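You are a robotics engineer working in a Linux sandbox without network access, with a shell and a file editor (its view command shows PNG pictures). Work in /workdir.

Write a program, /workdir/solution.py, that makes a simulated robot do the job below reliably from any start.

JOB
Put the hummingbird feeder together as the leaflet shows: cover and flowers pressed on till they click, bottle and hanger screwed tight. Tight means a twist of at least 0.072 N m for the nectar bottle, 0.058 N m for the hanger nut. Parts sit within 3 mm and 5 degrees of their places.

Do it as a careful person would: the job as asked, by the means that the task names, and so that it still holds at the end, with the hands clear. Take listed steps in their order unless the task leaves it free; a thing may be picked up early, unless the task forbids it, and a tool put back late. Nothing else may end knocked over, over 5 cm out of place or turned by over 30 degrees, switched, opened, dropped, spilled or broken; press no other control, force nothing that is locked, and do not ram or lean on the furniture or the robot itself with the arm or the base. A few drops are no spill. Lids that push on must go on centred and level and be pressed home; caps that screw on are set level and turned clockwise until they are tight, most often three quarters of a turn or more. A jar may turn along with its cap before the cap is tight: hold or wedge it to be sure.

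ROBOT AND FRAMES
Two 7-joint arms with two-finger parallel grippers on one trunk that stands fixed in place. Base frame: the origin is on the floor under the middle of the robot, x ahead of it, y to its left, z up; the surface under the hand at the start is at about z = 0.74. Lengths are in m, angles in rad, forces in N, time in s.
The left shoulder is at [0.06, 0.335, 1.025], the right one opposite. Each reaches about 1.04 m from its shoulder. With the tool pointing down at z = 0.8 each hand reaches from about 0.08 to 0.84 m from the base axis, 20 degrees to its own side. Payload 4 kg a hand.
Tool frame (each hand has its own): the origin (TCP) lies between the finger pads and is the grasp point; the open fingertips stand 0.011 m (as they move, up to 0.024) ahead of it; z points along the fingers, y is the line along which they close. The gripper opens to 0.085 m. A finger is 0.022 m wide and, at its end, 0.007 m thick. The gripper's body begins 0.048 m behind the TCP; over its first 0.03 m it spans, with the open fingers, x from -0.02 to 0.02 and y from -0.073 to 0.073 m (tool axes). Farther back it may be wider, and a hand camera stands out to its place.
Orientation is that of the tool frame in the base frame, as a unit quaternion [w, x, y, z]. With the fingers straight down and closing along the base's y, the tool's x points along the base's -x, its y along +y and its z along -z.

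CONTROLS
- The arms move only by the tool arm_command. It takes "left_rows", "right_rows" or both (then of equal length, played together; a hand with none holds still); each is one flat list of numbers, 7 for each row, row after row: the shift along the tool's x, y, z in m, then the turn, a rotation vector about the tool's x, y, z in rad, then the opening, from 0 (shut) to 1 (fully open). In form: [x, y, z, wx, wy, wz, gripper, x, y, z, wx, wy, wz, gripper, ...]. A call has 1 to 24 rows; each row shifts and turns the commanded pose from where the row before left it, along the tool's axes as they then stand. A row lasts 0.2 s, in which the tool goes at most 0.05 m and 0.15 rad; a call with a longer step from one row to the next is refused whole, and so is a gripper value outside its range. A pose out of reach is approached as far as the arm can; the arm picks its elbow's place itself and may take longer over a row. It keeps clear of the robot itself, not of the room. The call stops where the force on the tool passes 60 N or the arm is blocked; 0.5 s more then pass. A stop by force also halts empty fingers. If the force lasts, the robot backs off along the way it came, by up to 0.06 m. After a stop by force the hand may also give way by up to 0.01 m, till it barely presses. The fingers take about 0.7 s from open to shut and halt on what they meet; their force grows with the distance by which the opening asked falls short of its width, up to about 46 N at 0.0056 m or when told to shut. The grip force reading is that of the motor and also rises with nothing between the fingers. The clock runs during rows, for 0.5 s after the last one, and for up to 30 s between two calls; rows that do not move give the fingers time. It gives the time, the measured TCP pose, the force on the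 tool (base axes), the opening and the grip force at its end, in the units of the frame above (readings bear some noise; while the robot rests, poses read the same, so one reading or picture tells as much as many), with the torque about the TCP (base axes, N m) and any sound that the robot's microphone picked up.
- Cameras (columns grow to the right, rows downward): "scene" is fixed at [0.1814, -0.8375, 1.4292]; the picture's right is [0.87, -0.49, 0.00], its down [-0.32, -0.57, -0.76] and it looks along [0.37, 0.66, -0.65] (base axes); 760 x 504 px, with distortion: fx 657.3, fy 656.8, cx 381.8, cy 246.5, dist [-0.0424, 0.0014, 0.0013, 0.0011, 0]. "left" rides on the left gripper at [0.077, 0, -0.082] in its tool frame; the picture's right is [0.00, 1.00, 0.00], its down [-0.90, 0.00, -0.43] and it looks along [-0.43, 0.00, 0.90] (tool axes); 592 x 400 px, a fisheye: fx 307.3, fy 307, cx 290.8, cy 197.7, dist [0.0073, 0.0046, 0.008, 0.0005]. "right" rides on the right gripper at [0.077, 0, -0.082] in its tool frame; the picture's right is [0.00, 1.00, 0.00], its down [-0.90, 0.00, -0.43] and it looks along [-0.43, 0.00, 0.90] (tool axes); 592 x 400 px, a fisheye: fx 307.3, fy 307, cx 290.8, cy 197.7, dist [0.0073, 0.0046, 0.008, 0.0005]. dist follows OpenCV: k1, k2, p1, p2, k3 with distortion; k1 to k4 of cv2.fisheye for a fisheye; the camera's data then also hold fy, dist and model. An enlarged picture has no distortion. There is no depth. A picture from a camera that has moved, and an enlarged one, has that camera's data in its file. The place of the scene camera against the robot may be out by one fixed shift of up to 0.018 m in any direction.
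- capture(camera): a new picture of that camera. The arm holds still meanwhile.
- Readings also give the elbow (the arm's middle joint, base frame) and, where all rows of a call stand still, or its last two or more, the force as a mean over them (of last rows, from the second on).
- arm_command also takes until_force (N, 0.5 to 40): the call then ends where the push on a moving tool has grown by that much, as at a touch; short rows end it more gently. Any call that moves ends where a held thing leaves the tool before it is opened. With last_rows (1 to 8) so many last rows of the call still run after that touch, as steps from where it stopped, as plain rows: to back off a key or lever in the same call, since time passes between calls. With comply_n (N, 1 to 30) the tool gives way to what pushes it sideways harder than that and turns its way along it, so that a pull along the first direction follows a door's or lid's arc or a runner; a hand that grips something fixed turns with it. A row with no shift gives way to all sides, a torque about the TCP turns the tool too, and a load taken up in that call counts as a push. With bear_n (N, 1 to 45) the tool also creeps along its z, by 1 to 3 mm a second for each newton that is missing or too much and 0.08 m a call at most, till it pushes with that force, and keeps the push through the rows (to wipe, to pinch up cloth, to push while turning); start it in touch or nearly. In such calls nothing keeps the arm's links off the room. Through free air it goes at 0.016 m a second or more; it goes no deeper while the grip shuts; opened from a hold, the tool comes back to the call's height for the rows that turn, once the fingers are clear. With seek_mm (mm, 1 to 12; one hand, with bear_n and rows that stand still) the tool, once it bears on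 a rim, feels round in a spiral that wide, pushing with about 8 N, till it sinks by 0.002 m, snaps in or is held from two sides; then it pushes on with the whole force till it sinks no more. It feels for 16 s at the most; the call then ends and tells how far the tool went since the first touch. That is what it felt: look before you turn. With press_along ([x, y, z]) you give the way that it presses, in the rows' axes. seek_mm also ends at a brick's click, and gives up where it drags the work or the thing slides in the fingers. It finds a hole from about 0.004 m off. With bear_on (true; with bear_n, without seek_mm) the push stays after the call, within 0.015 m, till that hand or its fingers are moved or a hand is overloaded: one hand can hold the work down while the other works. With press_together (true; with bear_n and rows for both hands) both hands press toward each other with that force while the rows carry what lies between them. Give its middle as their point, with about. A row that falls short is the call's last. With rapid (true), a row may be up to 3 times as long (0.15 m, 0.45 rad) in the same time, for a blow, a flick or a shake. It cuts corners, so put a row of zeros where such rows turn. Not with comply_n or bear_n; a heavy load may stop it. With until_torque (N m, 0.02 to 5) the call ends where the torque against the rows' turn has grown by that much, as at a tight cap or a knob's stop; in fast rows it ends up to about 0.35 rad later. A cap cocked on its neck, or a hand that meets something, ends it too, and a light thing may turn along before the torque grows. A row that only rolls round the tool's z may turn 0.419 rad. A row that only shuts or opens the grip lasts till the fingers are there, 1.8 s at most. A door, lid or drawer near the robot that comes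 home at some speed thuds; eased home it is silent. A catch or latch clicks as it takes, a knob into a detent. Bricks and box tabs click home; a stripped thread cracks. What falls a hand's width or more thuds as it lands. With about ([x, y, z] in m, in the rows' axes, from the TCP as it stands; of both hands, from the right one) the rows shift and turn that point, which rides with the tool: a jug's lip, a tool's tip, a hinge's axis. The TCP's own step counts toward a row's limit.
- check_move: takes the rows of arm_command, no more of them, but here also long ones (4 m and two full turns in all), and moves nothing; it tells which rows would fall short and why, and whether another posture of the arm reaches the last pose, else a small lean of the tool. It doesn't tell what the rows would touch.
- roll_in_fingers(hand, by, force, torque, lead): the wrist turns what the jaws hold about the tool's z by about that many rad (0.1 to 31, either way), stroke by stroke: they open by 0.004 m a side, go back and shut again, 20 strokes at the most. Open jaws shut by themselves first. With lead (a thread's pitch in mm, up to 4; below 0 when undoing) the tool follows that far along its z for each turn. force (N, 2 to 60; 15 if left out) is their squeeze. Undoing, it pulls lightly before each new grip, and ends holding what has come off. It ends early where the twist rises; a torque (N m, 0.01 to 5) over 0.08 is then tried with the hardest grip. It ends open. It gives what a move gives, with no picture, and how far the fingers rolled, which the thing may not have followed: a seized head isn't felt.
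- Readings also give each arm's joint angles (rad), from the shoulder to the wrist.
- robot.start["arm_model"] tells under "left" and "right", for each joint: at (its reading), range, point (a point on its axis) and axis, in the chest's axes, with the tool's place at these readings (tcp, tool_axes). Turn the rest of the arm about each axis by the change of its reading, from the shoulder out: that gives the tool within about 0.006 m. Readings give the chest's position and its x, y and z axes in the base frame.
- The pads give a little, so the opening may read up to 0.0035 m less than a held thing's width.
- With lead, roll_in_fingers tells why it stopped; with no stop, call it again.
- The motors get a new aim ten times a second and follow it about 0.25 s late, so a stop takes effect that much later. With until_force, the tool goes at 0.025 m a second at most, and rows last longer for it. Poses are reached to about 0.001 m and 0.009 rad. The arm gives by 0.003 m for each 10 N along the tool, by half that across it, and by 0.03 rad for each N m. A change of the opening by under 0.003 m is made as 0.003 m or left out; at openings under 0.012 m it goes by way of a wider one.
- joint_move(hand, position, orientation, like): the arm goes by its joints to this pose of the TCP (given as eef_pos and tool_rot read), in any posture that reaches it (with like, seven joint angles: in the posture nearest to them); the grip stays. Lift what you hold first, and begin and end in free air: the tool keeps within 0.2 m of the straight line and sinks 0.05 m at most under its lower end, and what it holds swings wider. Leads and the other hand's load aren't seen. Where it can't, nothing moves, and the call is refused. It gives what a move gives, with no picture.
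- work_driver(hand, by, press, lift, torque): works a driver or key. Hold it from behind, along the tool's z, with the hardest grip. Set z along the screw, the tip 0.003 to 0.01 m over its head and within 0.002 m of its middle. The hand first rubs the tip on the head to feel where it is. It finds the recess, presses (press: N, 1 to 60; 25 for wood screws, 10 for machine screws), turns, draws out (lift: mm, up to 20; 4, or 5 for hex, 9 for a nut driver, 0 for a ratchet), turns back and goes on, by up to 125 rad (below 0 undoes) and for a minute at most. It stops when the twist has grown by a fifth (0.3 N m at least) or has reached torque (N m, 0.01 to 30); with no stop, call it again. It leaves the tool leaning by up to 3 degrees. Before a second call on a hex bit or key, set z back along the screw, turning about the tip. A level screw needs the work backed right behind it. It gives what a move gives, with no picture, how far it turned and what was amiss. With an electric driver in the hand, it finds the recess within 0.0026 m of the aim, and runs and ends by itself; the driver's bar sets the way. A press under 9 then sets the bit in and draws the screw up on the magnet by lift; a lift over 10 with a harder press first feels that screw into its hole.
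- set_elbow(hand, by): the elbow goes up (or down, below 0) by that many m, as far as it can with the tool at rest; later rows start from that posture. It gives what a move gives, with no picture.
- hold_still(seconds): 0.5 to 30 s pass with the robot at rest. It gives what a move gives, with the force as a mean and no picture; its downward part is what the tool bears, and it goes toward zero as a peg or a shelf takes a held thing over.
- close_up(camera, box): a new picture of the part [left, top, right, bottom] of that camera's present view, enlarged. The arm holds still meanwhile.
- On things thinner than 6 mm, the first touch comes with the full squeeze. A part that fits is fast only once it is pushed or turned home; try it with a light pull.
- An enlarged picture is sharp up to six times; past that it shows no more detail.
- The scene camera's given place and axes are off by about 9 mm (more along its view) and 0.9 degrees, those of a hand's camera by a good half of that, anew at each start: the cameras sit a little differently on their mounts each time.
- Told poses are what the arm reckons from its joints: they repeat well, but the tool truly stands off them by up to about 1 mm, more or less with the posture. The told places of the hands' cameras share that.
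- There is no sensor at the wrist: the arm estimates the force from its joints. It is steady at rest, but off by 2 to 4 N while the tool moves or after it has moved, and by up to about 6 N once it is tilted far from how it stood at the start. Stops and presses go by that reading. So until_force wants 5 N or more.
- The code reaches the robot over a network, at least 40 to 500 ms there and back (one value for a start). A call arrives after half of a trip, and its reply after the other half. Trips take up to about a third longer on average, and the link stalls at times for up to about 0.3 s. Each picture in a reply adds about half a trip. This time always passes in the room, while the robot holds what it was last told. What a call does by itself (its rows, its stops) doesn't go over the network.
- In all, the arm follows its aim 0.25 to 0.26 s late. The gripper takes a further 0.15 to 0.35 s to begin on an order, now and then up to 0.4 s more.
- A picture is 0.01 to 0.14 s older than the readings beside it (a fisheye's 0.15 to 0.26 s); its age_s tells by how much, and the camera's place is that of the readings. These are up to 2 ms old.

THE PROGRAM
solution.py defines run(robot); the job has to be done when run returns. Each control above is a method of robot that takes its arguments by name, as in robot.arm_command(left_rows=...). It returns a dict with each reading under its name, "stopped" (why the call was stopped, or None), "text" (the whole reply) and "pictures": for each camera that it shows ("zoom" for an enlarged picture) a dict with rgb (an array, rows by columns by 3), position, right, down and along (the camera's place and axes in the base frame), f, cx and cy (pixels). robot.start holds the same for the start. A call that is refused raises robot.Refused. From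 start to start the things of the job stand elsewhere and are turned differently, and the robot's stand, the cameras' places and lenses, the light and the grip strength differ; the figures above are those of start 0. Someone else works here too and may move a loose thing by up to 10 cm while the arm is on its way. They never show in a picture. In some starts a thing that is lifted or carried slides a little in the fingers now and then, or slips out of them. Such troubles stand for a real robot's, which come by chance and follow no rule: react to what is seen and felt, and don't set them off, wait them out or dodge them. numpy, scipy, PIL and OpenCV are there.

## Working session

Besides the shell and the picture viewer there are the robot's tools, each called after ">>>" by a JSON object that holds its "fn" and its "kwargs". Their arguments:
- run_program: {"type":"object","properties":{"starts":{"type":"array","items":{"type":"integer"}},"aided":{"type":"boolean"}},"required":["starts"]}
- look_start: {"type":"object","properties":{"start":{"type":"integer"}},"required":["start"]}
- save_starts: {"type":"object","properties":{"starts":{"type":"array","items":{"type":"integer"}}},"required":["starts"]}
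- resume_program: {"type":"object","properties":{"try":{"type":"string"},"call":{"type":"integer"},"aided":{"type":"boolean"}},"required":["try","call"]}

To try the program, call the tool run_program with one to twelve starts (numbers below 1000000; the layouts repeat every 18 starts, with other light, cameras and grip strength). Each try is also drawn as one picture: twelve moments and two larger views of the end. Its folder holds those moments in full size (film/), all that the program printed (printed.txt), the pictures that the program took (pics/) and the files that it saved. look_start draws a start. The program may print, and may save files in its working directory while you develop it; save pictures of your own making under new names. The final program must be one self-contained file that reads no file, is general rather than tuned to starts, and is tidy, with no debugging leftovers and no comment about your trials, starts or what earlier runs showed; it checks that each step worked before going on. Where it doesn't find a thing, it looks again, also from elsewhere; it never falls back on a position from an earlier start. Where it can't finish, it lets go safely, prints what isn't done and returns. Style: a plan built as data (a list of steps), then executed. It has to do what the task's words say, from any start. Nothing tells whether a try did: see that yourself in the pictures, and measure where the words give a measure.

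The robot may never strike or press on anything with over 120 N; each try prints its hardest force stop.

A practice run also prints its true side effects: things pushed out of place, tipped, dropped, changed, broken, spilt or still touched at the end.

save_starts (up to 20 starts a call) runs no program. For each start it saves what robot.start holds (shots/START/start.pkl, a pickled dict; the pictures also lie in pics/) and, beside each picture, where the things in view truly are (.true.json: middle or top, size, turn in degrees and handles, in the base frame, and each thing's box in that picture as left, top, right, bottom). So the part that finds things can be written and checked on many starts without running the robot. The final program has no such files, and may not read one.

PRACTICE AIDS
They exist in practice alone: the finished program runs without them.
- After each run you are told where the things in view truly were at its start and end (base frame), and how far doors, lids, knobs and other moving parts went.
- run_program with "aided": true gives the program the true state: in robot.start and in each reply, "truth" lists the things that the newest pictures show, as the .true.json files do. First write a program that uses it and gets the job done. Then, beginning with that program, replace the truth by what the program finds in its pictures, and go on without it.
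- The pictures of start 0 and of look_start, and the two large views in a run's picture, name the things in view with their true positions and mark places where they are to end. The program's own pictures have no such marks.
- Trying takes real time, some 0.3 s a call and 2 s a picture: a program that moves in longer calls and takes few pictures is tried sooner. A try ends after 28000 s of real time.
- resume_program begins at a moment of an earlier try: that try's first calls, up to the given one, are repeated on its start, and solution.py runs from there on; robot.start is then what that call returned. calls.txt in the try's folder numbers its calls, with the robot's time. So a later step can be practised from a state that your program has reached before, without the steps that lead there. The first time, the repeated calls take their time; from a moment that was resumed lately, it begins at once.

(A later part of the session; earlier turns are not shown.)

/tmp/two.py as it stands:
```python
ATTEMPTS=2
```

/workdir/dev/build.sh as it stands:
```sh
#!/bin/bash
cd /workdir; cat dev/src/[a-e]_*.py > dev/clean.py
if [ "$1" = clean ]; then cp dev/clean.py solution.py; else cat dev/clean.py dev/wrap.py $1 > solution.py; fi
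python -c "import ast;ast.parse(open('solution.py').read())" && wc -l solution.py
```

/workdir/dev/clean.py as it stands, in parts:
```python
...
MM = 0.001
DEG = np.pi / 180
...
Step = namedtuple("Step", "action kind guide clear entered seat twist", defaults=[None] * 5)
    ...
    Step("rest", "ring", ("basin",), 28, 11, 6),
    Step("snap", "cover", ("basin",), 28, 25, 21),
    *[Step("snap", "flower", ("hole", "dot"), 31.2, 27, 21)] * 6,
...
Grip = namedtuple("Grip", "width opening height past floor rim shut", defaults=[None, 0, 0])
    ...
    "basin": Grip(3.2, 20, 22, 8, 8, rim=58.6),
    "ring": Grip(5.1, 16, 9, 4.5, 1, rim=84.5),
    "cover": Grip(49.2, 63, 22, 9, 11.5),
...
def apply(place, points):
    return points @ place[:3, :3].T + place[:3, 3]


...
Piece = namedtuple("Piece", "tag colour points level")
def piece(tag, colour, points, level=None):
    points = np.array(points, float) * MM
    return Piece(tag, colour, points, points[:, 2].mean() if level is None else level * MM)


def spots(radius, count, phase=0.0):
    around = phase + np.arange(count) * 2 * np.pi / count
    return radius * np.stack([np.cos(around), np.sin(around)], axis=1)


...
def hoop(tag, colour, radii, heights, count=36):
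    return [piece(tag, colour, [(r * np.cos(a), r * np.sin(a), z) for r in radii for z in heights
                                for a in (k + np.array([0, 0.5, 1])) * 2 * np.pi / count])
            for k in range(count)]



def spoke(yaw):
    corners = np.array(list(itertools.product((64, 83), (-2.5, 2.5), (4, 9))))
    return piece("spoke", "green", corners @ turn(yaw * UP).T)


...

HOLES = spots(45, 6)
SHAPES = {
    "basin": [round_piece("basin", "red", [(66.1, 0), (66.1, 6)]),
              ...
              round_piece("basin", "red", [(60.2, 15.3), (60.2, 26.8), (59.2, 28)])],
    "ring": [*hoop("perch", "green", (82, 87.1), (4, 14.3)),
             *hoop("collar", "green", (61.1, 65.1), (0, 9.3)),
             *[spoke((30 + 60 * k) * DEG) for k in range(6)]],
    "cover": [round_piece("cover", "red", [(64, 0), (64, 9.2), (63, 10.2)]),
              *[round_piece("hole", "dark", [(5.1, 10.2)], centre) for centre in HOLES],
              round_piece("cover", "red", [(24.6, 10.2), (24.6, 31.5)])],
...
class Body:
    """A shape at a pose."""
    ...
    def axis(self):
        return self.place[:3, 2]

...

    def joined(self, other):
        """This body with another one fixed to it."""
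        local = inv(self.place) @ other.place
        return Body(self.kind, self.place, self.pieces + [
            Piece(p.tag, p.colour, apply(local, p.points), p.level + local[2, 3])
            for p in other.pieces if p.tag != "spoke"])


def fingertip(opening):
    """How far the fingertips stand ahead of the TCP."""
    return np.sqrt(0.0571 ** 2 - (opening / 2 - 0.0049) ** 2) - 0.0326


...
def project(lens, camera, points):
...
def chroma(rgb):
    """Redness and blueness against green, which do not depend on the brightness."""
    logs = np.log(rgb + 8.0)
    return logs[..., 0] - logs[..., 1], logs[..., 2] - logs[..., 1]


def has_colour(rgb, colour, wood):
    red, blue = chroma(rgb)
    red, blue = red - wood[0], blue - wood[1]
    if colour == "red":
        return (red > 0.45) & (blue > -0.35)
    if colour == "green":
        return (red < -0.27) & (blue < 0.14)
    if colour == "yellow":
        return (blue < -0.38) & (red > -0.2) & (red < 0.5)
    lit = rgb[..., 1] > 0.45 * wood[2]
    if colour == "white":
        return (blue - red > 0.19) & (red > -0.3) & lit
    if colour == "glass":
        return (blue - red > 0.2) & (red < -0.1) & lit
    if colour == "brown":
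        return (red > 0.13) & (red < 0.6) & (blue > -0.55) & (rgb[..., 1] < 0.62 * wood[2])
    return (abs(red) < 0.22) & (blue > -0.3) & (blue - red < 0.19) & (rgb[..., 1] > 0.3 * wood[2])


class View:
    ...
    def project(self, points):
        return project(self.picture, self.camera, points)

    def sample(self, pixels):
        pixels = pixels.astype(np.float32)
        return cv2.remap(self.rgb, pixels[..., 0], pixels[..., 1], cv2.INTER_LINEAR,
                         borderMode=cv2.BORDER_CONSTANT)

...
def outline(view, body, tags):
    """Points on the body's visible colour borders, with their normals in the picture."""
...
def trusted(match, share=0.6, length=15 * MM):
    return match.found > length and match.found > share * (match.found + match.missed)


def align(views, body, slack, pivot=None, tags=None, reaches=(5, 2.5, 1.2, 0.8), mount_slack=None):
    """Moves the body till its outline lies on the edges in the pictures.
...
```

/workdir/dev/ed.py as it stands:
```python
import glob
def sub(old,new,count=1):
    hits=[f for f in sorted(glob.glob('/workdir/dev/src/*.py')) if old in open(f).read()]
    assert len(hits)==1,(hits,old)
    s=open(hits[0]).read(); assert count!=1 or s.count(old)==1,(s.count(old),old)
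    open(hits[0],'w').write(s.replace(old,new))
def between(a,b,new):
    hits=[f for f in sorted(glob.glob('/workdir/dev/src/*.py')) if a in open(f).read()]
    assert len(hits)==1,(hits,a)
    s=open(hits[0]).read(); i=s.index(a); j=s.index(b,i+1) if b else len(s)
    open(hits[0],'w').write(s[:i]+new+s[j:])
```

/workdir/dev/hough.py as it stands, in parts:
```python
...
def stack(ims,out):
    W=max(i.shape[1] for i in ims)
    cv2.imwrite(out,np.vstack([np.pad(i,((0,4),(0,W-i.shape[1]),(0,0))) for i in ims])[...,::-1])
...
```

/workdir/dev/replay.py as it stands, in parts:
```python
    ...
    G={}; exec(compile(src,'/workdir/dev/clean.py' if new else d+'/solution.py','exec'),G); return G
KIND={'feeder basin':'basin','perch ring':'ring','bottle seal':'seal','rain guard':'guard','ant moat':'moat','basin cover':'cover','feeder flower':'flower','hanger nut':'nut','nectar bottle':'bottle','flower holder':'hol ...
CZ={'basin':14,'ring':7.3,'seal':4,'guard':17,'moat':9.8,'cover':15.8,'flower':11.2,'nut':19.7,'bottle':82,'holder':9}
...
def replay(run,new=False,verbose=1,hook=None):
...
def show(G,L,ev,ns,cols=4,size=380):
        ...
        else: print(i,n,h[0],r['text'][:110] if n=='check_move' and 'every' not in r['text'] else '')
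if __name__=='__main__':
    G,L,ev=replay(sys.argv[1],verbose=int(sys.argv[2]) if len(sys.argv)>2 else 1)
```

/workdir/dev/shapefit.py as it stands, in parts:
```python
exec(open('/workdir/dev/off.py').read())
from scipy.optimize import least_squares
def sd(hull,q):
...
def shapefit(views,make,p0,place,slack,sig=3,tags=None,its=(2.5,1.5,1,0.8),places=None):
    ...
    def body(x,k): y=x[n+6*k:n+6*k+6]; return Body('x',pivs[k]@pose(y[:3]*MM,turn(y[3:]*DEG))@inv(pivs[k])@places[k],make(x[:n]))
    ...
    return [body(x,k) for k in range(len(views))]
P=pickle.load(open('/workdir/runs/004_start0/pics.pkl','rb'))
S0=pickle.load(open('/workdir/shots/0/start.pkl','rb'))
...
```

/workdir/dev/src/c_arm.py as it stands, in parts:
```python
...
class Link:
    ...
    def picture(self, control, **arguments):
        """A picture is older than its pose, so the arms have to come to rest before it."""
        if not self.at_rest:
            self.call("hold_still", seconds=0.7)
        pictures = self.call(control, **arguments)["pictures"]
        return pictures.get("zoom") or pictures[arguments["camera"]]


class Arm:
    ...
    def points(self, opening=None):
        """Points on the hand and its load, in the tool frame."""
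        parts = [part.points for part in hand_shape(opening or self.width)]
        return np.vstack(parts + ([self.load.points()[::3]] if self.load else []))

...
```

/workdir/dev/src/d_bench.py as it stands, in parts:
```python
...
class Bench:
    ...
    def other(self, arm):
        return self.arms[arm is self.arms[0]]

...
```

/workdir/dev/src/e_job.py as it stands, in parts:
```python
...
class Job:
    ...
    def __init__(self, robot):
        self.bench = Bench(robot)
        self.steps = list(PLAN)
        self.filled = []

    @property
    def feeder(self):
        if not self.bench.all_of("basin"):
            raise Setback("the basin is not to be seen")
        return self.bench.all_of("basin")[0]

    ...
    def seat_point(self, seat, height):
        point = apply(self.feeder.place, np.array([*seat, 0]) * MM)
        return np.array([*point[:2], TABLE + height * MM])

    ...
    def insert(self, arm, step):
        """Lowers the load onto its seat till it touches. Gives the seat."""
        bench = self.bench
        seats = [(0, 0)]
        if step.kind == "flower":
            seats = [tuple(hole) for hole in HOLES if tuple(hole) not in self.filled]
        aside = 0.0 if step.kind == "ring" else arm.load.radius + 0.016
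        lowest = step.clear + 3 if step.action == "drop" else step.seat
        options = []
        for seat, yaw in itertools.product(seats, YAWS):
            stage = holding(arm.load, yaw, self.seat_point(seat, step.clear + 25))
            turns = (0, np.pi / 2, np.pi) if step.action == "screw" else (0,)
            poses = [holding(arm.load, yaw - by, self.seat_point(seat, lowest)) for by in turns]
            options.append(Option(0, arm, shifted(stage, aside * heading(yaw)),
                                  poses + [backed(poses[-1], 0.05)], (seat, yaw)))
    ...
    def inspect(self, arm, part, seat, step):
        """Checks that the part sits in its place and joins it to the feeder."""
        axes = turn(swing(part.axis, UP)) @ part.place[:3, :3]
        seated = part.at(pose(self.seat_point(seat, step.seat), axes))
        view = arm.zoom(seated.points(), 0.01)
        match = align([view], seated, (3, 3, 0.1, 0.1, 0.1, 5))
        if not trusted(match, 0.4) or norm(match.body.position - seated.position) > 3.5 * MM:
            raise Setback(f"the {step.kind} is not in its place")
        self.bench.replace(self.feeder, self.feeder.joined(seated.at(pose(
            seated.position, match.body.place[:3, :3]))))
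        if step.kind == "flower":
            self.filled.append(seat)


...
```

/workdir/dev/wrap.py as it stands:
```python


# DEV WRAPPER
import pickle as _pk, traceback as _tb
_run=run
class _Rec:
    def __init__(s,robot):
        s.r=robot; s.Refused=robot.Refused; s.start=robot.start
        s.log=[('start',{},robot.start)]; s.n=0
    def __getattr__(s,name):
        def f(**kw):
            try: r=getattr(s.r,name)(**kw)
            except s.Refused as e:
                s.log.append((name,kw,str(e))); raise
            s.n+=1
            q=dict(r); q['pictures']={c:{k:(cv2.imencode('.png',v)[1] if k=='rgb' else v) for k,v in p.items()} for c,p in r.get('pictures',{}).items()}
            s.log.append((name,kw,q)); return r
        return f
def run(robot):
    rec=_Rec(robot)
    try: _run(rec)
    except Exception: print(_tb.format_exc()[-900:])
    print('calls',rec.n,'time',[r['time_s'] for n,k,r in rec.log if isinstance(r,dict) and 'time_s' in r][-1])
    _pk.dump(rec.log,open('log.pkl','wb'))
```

View /tmp/m.png

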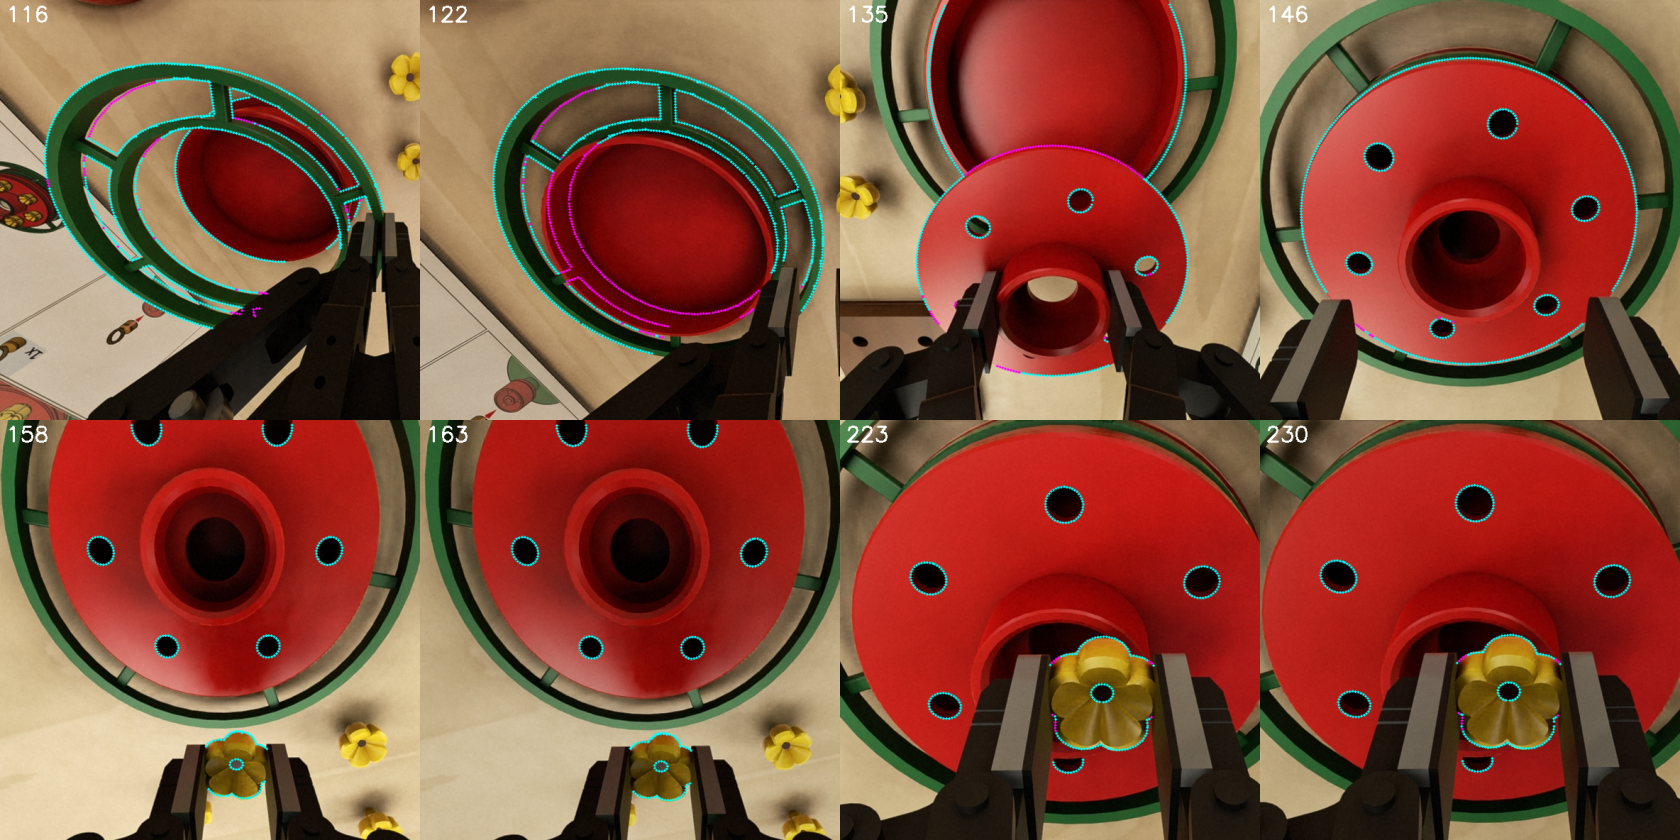

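```bash
cd /workdir; cat > /tmp/r.py <<'E'
exec(open('/workdir/dev/replay.py').read().split("if __name__")[0])
G,L,ev=replay('021_start0',verbose=0)
show(G,L,ev,[135,116],cols=2,size=800)
for n in (103,116,122,135,146,158): print(n,[(t['name'],t['centre']) for t in L[n][2]['truth'] if t['name'] in('feeder basin','perch ring','basin cover')])
E
python /tmp/r.py
```

```text
>>> [169] flower: the flower does not go in
>>> [236] flower: the flower does not go in
log ends
103 [('feeder basin', [0.559, -0.078, 0.754]), ('perch ring', [0.592, 0.154, 0.747]), ('basin cover', [0.59, -0.272, 0.756])]
116 [('feeder basin', [0.559, -0.078, 0.754]), ('perch ring', [0.561, -0.074, 0.8]), ('basin cover', [0.59, -0.272, 0.756])]
122 [('feeder basin', [0.559, -0.078, 0.754]), ('perch ring', [0.559, -0.078, 0.753]), ('basin cover', [0.59, -0.272, 0.756])]
135 [('feeder basin', [0.559, -0.078, 0.754]), ('perch ring', [0.559, -0.078, 0.753]), ('basin cover', [0.558, -0.159, 0.809])]
146 [('feeder basin', [0.56, -0.079, 0.754]), ('perch ring', [0.559, -0.079, 0.753]), ('basin cover', [0.56, -0.079, 0.777])]
158 [('feeder basin', [0.56, -0.079, 0.754]), ('perch ring', [0.559, -0.079, 0.753]), ('basin cover', [0.56, -0.079, 0.777])]
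```

View /tmp/m.png

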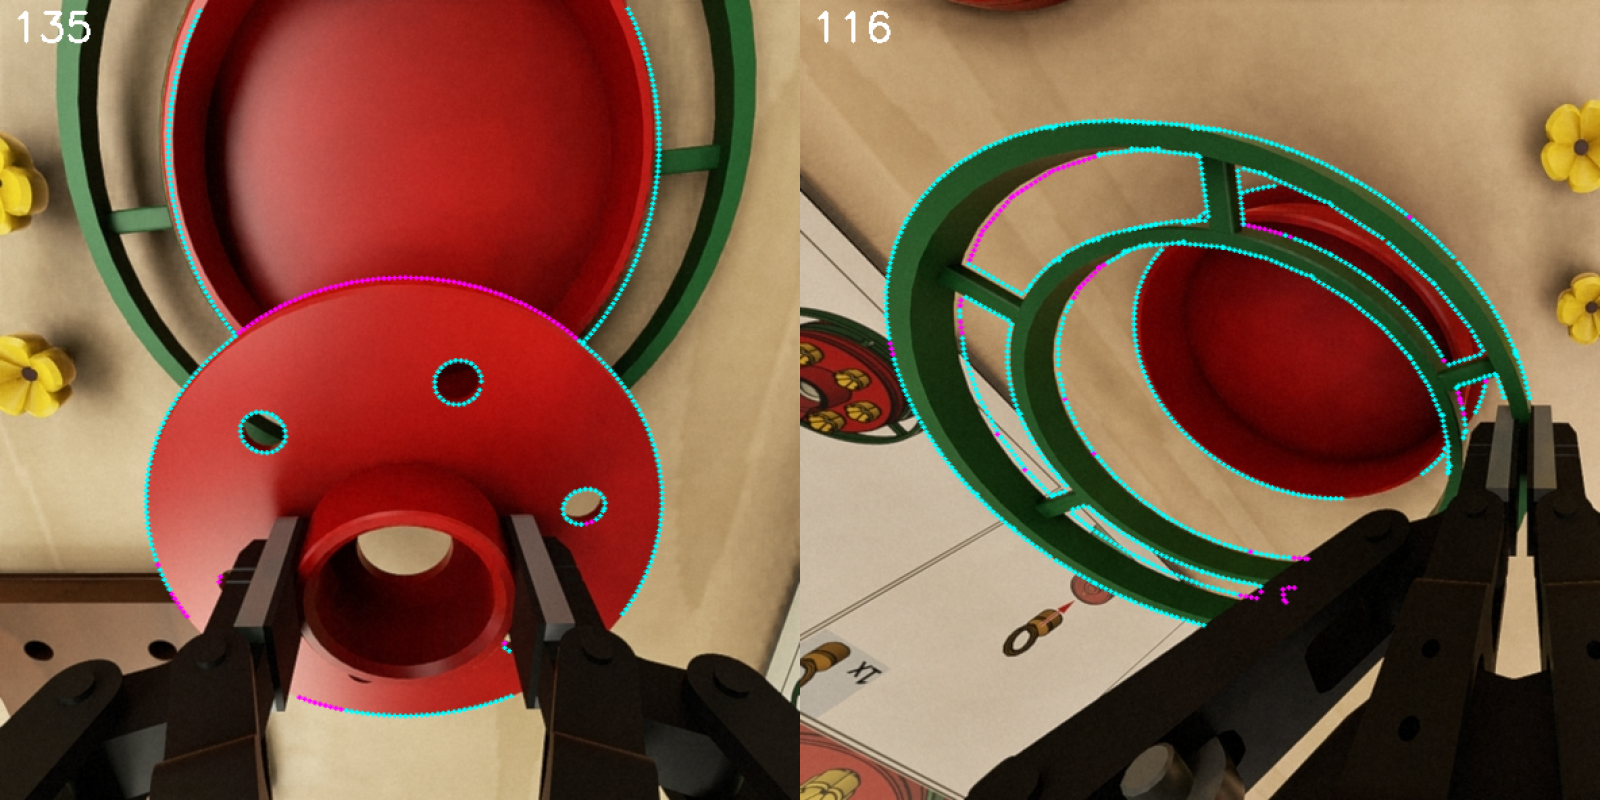

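```bash
cd /workdir; cat > /tmp/r.py <<'E'
exec(open('/workdir/dev/replay.py').read().split("if __name__")[0])
G,L,ev=replay('021_start0',verbose=0)
G2,L2,ev2=replay('021_start2',verbose=0)
globals().update({k:v for k,v in G.items() if k not in('run','print')})
src=open('/workdir/dev/shapefit.py').read(); exec(src[src.index('from scipy'):src.index('P=pickle')])
desc=lambda b:(np.round(b.position,4).tolist(),round(np.degrees(b.tilt),2))
E_=[e for e in ev+ev2 if e['kind']=='ring' and e['who'] in('locate','measure')]
for e in E_: e['views'][0].screens=e['views'][0].screens[:1]
def make(p): return [*hoop("perch","green",(p[0],p[1]),(p[2],p[3])),*hoop("collar","green",(p[4],p[5]),(p[6],p[7])),*[spoke((30+60*k)*DEG) for k in range(6)]]
v=[e for e in ev if e['n']==135][0]['views'][0]
for x,y in ((128,100),(131,100),(135,60),(140,30),(122,100),(150,380),(160,440),(60,460),(100,470),(110,100)):
    r,b=chroma(v.rgb[y,x]); print((x,y),v.rgb[y,x].round(),round(r-v.eye.wood[0],2),round(b-v.eye.wood[1],2))
import cv2
p=E_[1]['views'][0].picture['rgb']; cv2.imwrite('/tmp/m.png',cv2.resize(p[60:480,40:460,::-1],None,fx=3,fy=3,interpolation=cv2.INTER_CUBIC))
t=time.time()
shapefit([e['views'][0] for e in E_],make,(82,87.1,4,14.3,61.1,65.1,0,9.3),None,(3,3,.3,.3,.3,1),sig=[2,2,3,2,2,2,1,2],places=[e['m'].body.place for e in E_],its=(3,1.5))
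print(time.time()-t)
E
python /tmp/r.py
```

```text
>>> [169] flower: the flower does not go in
>>> [236] flower: the flower does not go in
log ends
>>> [201] flower: the flower does not go in
>>> [299] flower: the feeder is no longer where it was
log ends
(128, 100) [117.  40.  36.] 0.85 0.19
(131, 100) [80.  2.  1.] 2.1 0.16
(135, 60) [91.  4.  2.] 1.97 0.09
(140, 30) [147.  58.  53.] 0.75 0.18
(122, 100) [233. 135. 124.] 0.42 0.18
(150, 380) [207. 103.  92.] 0.55 0.16
(160, 440) [224. 158. 144.] 0.23 0.18
(60, 460) [136. 103.  75.] 0.16 -0.03
(100, 470) [150. 114.  87.] 0.15 0.01
(110, 100) [115.  96.  70.] 0.06 -0.02
params [82.84, 87.59, 4.92, 13.97, 61.53, 65.4, 0.51, 8.45] med 0.114 [([0.5926, 0.1538, 0.7399], np.float64(0.17)), ([0.5618, -0.0745, 0.7931], np.float64(0.2)), ([0.5785, 0.2246, 0.7399], np.float64(0.16)), ([0.5408, -0.0055, 0.7943], np.float64(0.35))]
114.94898462295532
```

View /tmp/m.png

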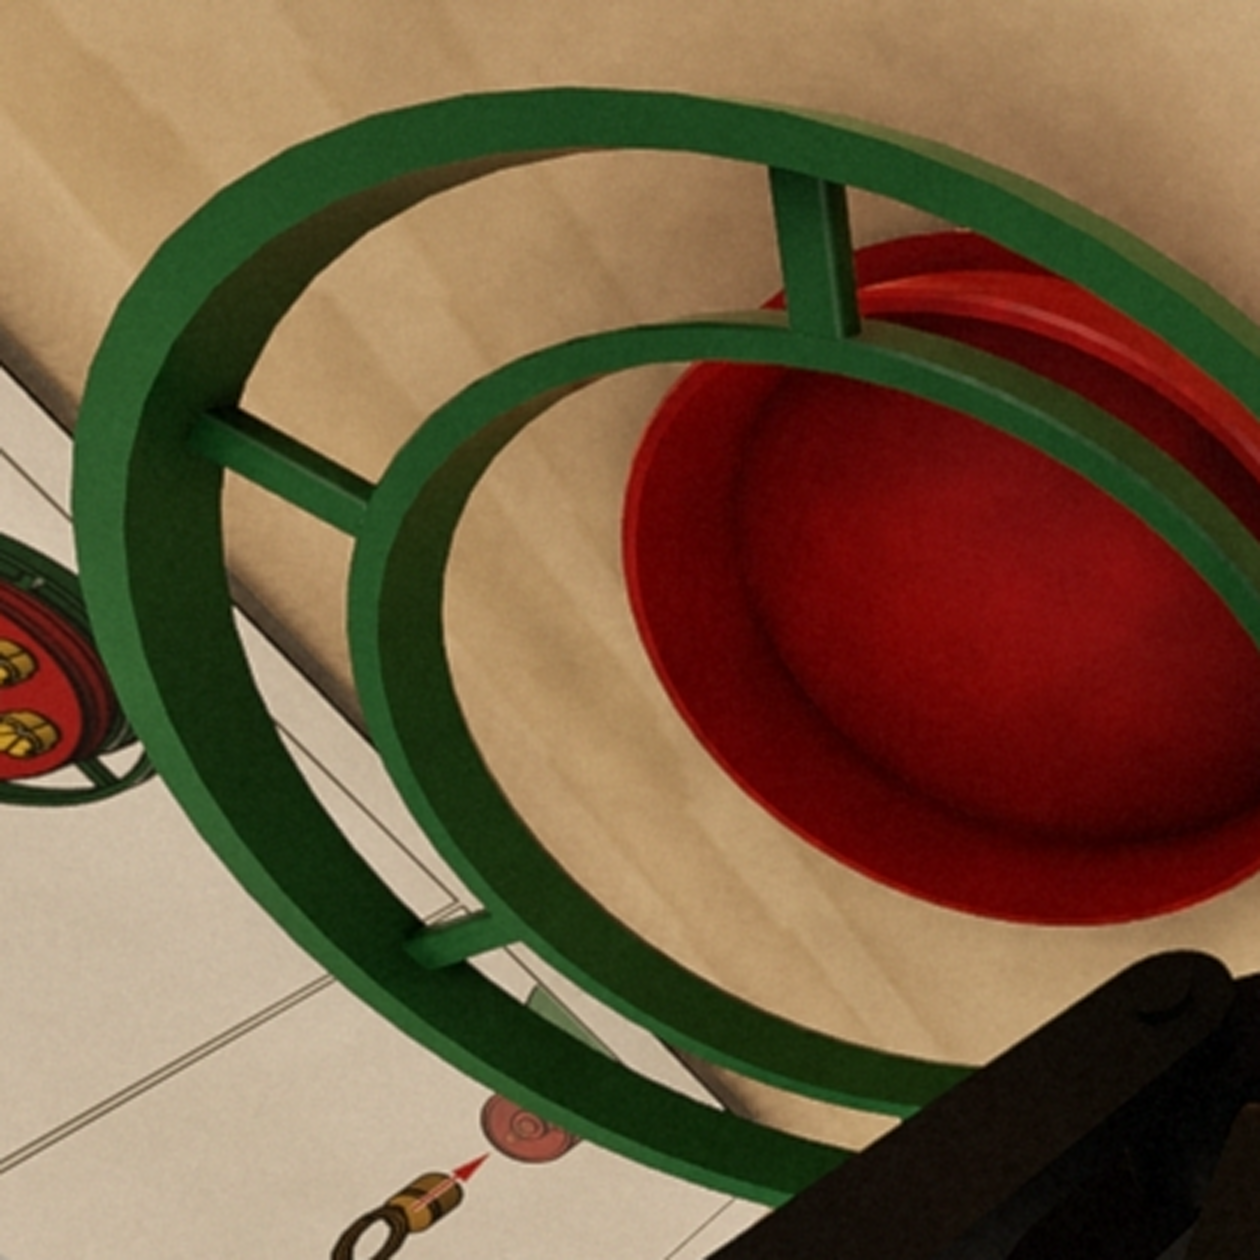

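```bash
cd /workdir; cat > /tmp/r.py <<'E'
exec(open('/workdir/dev/replay.py').read().split("if __name__")[0])
ev=[]
for rn in('021_start0','021_start2'):
    G,L,e=replay(rn,verbose=0); ev+=e
globals().update({k:v for k,v in G.items() if k not in('run','print')})
import matplotlib; matplotlib.use('Agg'); import matplotlib.pyplot as plt
fig,ax=plt.subplots(1,3,figsize=(18,6))
for e in ev:
    if not trusted(e['m'],0.7) or not e['views'][0].eye.calibrated: continue
    for v in e['views']:
        try: pts,n,c=outline(v,e['m'].body,e['tags'])
        except: continue
        if not len(pts): continue
        px=v.project(pts)
        for a,col in zip(ax,('red','green','yellow')):
            k=c==col
            if not k.any(): continue
            for s,cc in((-3,col if col!='yellow' else 'orange'),(3,'blue')):
                r,b=chroma(v.sample((px+s*n)[k][:,None])[:,0]); a.plot(r-v.eye.wood[0],b-v.eye.wood[1],'.',color=cc,ms=1.5,alpha=.4)
ax[0].axis([-.3,1.2,-.5,.6]); ax[1].axis([-1.2,.5,-.6,.5]); ax[2].axis([-.4,.8,-1.5,.4])
for a in ax:a.grid()
plt.tight_layout(); plt.savefig('/tmp/m.png',dpi=90)
E
python /tmp/r.py
```

```text
>>> [169] flower: the flower does not go in
>>> [236] flower: the flower does not go in
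log ends
>>> [201] flower: the flower does not go in
>>> [299] flower: the feeder is no longer where it was
log endsTraceback (most recent call last):
  File "/tmp/r.py", line 6, in <module>
    import matplotlib; matplotlib.use('Agg'); import matplotlib.pyplot as plt
    ^^^^^^^^^^^^^^^^^
ModuleNotFoundError: No module named 'matplotlib'
```

View /tmp/m.png

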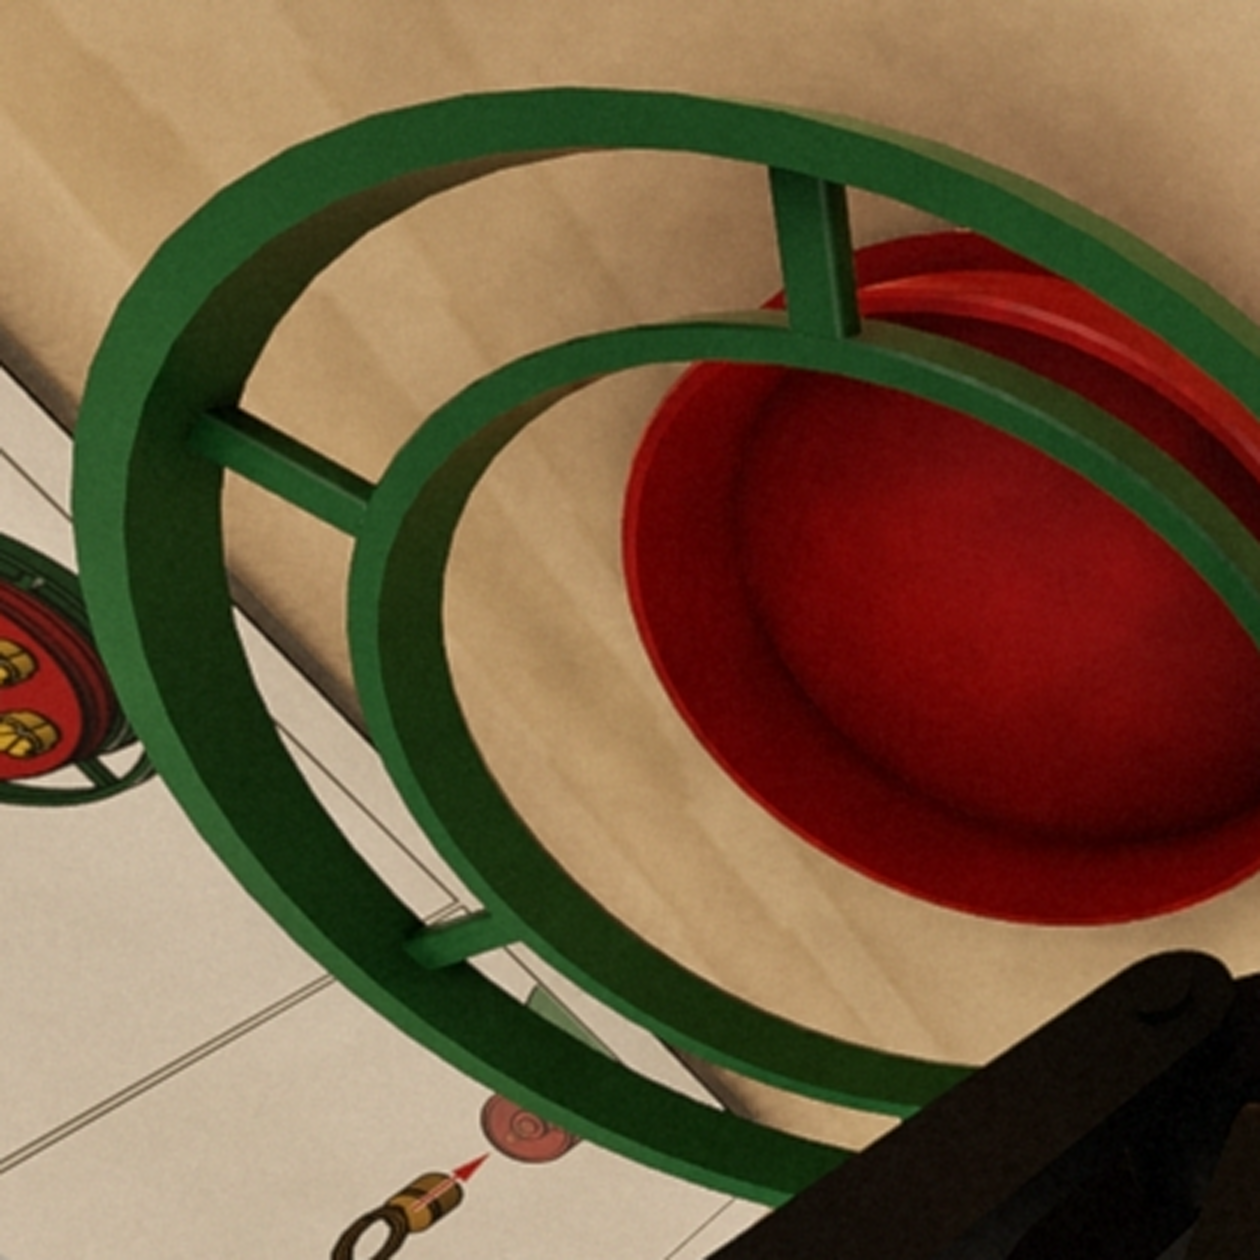

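```bash
cd /workdir; cat > dev/scat.py <<'E'
exec(open('/workdir/dev/replay.py').read().split("if __name__")[0])
ev=[]
for rn in sys.argv[1:]:
    G,L,e=replay(rn,verbose=0); ev+=e
globals().update({k:v for k,v in G.items() if k not in('run','print')})
AX={'red':(-.3,1.2,-.6,.6),'green':(-1.2,.5,-.6,.5),'yellow':(-.4,.8,-1.5,.4)}
ims={c:np.full((520,520,3),255,np.uint8) for c in AX}
def P(c,r,b): a=AX[c]; return np.stack([(r-a[0])/(a[1]-a[0])*520,520-(b-a[2])/(a[3]-a[2])*520],-1).astype(int)
for c,im in ims.items():
    for g in np.arange(-1.6,1.3,.2):
        x,y=P(c,np.array(g),np.array(g)); cv2.line(im,(x,0),(x,520),(200,200,200)); cv2.line(im,(0,y),(520,y),(200,200,200))
        cv2.putText(im,f'{g:.1f}',(x,515),0,.35,(0,0,0)); cv2.putText(im,f'{g:.1f}',(0,y),0,.35,(0,0,0))
for e in ev:
    if not trusted(e['m'],0.7) or e['who'] not in('locate','measure','inspect','calibrate'): continue
    for v in e['views']:
        try: pts,n,c=outline(v,e['m'].body,e['tags'])
        except: continue
        if not len(pts): continue
        px=v.project(pts)
        for col,im in ims.items():
            k=c==col
            if not k.any(): continue
            for s,cc in((-3,(0,0,255)),(3,(255,0,0))):
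                r,b=chroma(v.sample((px+s*n)[k][:,None])[:,0]); q=P(col,r-v.eye.wood[0],b-v.eye.wood[1]); q=q[((q>=0)&(q<520)).all(1)]; im[q[:,1],q[:,0]]=cc
cv2.imwrite('/tmp/m.png',np.hstack(list(ims.values())))
E
python dev/scat.py 021_start0 021_start2 >/dev/null
```

```text
(no output)
```

View /tmp/m.png

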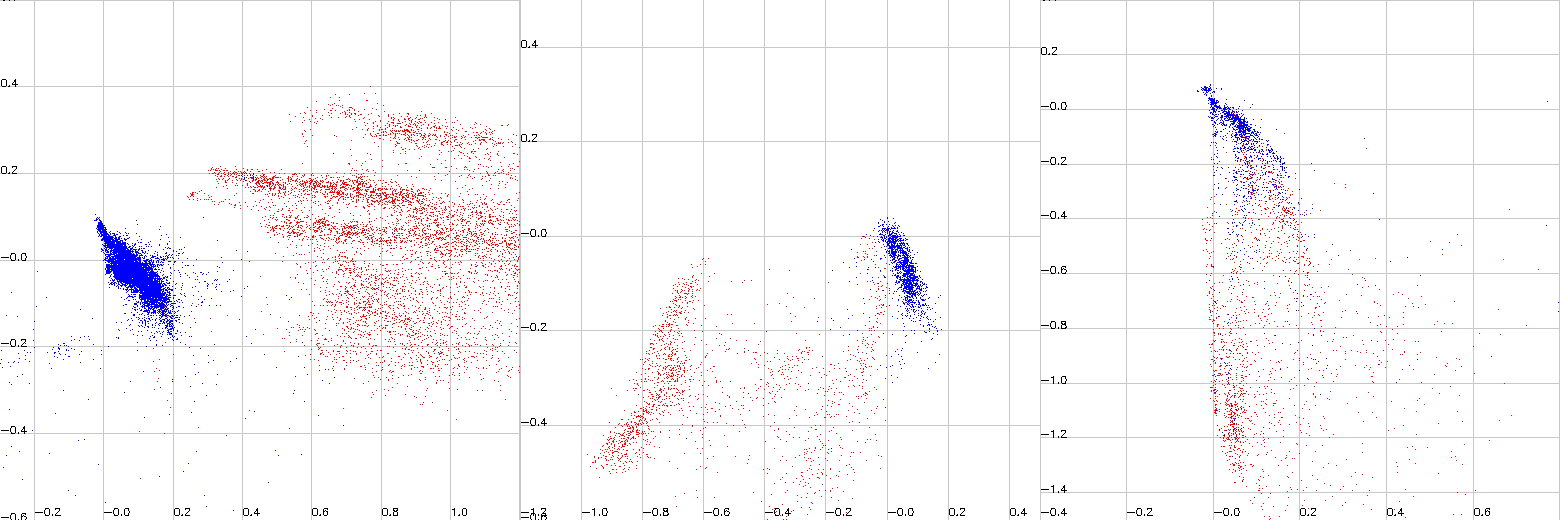

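```bash
cd /workdir; cat > /tmp/e.py <<'E'
exec(open('/workdir/dev/ed.py').read())
sub('return (red > 0.45) & (blue > -0.35)','return (red + 1.5 * np.maximum(blue, 0) > 0.43) & (red > 0.17) & (blue > -0.35)')
sub('return (red < -0.27) & (blue < 0.14)','return (red + 0.7 * np.minimum(blue, 0) < -0.27) & (red < -0.07) & (blue < 0.14)')
sub('''(82, 87.1), (4, 14.3))''','''(82.7, 87.5), (4.8, 14.1))''')
sub('''(61.1, 65.1), (0, 9.3))''','''(61.4, 65.3), (0, 8.7))''')
sub('''Grip(5.1, 16, 9, 4.5, 1, rim=84.5)''','''Grip(5.4, 16, 9, 4.5, 1, rim=84.9)''')
sub('''Step("snap", "cover", ("basin",)''','''Step("snap", "cover", ("basin", "perch")''')
sub('''            seats = [tuple(hole) for hole in HOLES if tuple(hole) not in self.filled]
''','''            seats = self.feeder.centres("hole")
''')
sub('''        point = apply(self.feeder.place, np.array([*seat, 0]) * MM)
''','''        point = apply(self.feeder.place, np.array([*seat, 0]))
''')
sub('''        self.filled = []
''','')
between('''    def joined(self, other):''','''def fingertip''','''    def centres(self, tag):
        return [p.points[:, :2].mean(axis=0) for p in self.pieces if p.tag == tag]

    def joined(self, other, tag=None):
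        """This body with another one fixed to it. A hole that the other one fills is left out."""
        local = inv(self.place) @ other.place
        own = [p for p in self.pieces
               if p.tag != "hole" or norm((p.points.mean(axis=0) - local[:3, 3])[:2]) > 5 * MM]
        return Body(self.kind, self.place, own + [
            Piece(tag or p.tag, p.colour, apply(local, p.points), p.level + local[2, 3])
            for p in other.pieces if p.tag != "spoke"])


''')
sub('''        match = align([view], seated, (3, 3, 0.1, 0.1, 0.1, 5))
''','''        scene = seated if step.action == "drop" else seated.joined(self.feeder, "behind")
        match = align([view], scene, (3, 3, 0.1, 0.1, 0.1, 5), seated.place,
                      {piece.tag for piece in part.pieces})
''')
sub('''        if step.kind == "flower":
            self.filled.append(seat)
''','')
sub('''HOLES = spots(45, 6)
''','')
sub('for centre in HOLES]','for centre in spots(45, 6)]')
E
python /tmp/e.py; dev/build.sh /tmp/two.py
```

```text
1470 solution.py
```

>>> {"fn": "run_program", "kwargs": {"starts": [2,0], "aided": true}}

```text
start 2: the program ran to its end; ended at 381 s after 385 calls; force stops 0; side effects: none; picture: runs/022_start2/film.png
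truly, at the start (base frame, m): feeder basin middle [0.541, -0.005, 0.754], turned -94.0 degrees; perch ring middle [0.579, 0.225, 0.747], turned 174.0 degrees; bottle seal middle [0.346, -0.025, 0.744], turned 4.0 degrees; rain guard middle [0.59, -0.389, 0.757], turned 22.0 degrees; ant moat middle [0.426, 0.071, 0.75], turned 155.0 degrees; basin cover middle [0.609, -0.181, 0.756], turned -101.0 degrees; feeder flower middle [0.407, -0.078, 0.751], turned -64.0 degrees; feeder flower middle [0.488, -0.122, 0.751], turned 97.0 degrees; feeder flower middle [0.405, -0.412, 0.751], turned 96.0 degrees; feeder flower middle [0.661, -0.017, 0.751], turned 88.0 degrees; feeder flower middle [0.349, -0.078, 0.751], turned -2.0 degrees; feeder flower middle [0.437, -0.142, 0.751], turned -129.0 degrees; nectar bottle middle [0.39, 0.266, 0.769], turned 98.0 degrees; hanger nut middle [0.713, 0.422, 0.748], turned -159.0 degrees; flower holder middle [0.435, -0.245, 0.749], turned -90.0 degrees; leaflet middle [0.827, -0.033, 0.873], turned -86.0 degrees
truly, at the end (base frame, m): feeder basin middle [0.538, -0.004, 0.754], turned -95.0 degrees; perch ring middle [0.538, -0.004, 0.753], turned 164.0 degrees; bottle seal middle [0.346, -0.025, 0.744], turned 4.0 degrees; rain guard middle [0.59, -0.389, 0.757], turned 22.0 degrees; ant moat middle [0.426, 0.071, 0.75], turned 155.0 degrees; basin cover middle [0.538, -0.004, 0.777], turned -105.0 degrees; feeder flower middle [0.55, 0.04, 0.772], turned -48.0 degrees; feeder flower middle [0.495, -0.015, 0.772], turned 97.0 degrees; feeder flower middle [0.57, -0.035, 0.772], turned 104.0 degrees; feeder flower middle [0.582, 0.008, 0.772], turned 82.0 degrees; feeder flower middle [0.507, 0.028, 0.772], turned 10.0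 degrees; feeder flower middle [0.526, -0.048, 0.772], turned -125.0 degrees; nectar bottle middle [0.39, 0.266, 0.769], turned 98.0 degrees; hanger nut middle [0.713, 0.422, 0.748], turned -159.0 degrees; flower holder middle [0.435, -0.245, 0.749], turned -90.0 degrees
seal: no free way within reach
seal: no free way within reach
Not done: seal, bottle, guard, moat, nut
calls 385 time 380.5

start 0: the program ran to its end; ended at 1006 s after 663 calls; force stops 0; side effects: none; picture: runs/022_start0/film.png
truly, at the start (base frame, m): feeder basin middle [0.565, -0.093, 0.754], turned 106.0 degrees; perch ring middle [0.592, 0.154, 0.747], turned -82.0 degrees; bottle seal middle [0.348, 0.043, 0.744], turned 19.0 degrees; rain guard middle [0.555, -0.487, 0.757], turned 106.0 degrees; ant moat middle [0.36, 0.14, 0.75], turned -116.0 degrees; basin cover middle [0.59, -0.272, 0.756], turned -98.0 degrees; feeder flower middle [0.421, -0.021, 0.751], turned -92.0 degrees; feeder flower middle [0.332, -0.085, 0.751], turned -121.0 degrees; feeder flower middle [0.335, -0.404, 0.751], turned -162.0 degrees; feeder flower middle [0.443, -0.129, 0.751], turned 30.0 degrees; feeder flower middle [0.373, -0.132, 0.751], turned 9.0 degrees; feeder flower middle [0.45, -0.075, 0.751], turned -143.0 degrees; nectar bottle middle [0.389, 0.348, 0.769], turned 166.0 degrees; hanger nut middle [0.513, 0.368, 0.748], turned -44.0 degrees; flower holder middle [0.435, -0.295, 0.749], turned -90.0 degrees; leaflet middle [0.81, -0.142, 0.873], turned -88.0 degrees
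truly, at the end (base frame, m): feeder basin middle [0.554, -0.073, 0.754], turned 110.0 degrees; perch ring middle [0.554, -0.074, 0.753], turned -80.0 degrees; bottle seal middle [0.348, 0.043, 0.744], turned 19.0 degrees; rain guard middle [0.555, -0.487, 0.757], turned 106.0 degrees; ant moat middle [0.36, 0.14, 0.75], turned -116.0 degrees; basin cover middle [0.554, -0.073, 0.777], turned -100.0 degrees; feeder flower middle [0.589, -0.102, 0.772], turned -98.0 degrees; feeder flower middle [0.511, -0.089, 0.772], turned -13.0 degrees; feeder flower middle [0.597, -0.058, 0.772], turned -165.0 degrees; feeder flower middle [0.546, -0.117, 0.772], turned 29.0 degrees; feeder flower middle [0.562, -0.029, 0.772], turned -108.0 degrees; feeder flower middle [0.52, -0.044, 0.772], turned -165.0 degrees; nectar bottle middle [0.389, 0.348, 0.769], turned 166.0 degrees; hanger nut middle [0.513, 0.368, 0.748], turned -44.0 degrees; flower holder middle [0.435, -0.295, 0.749], turned -90.0 degrees
cover: the cover has shifted in the fingers
flower: the flower is not in its place
flower: the flower does not go in
flower: the part slipped out of the fingers
flower: no flower is to be seen
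flower: no flower is to be seen
Not done: flower, seal, bottle, guard, moat, nut
calls 663 time 1005.6
```

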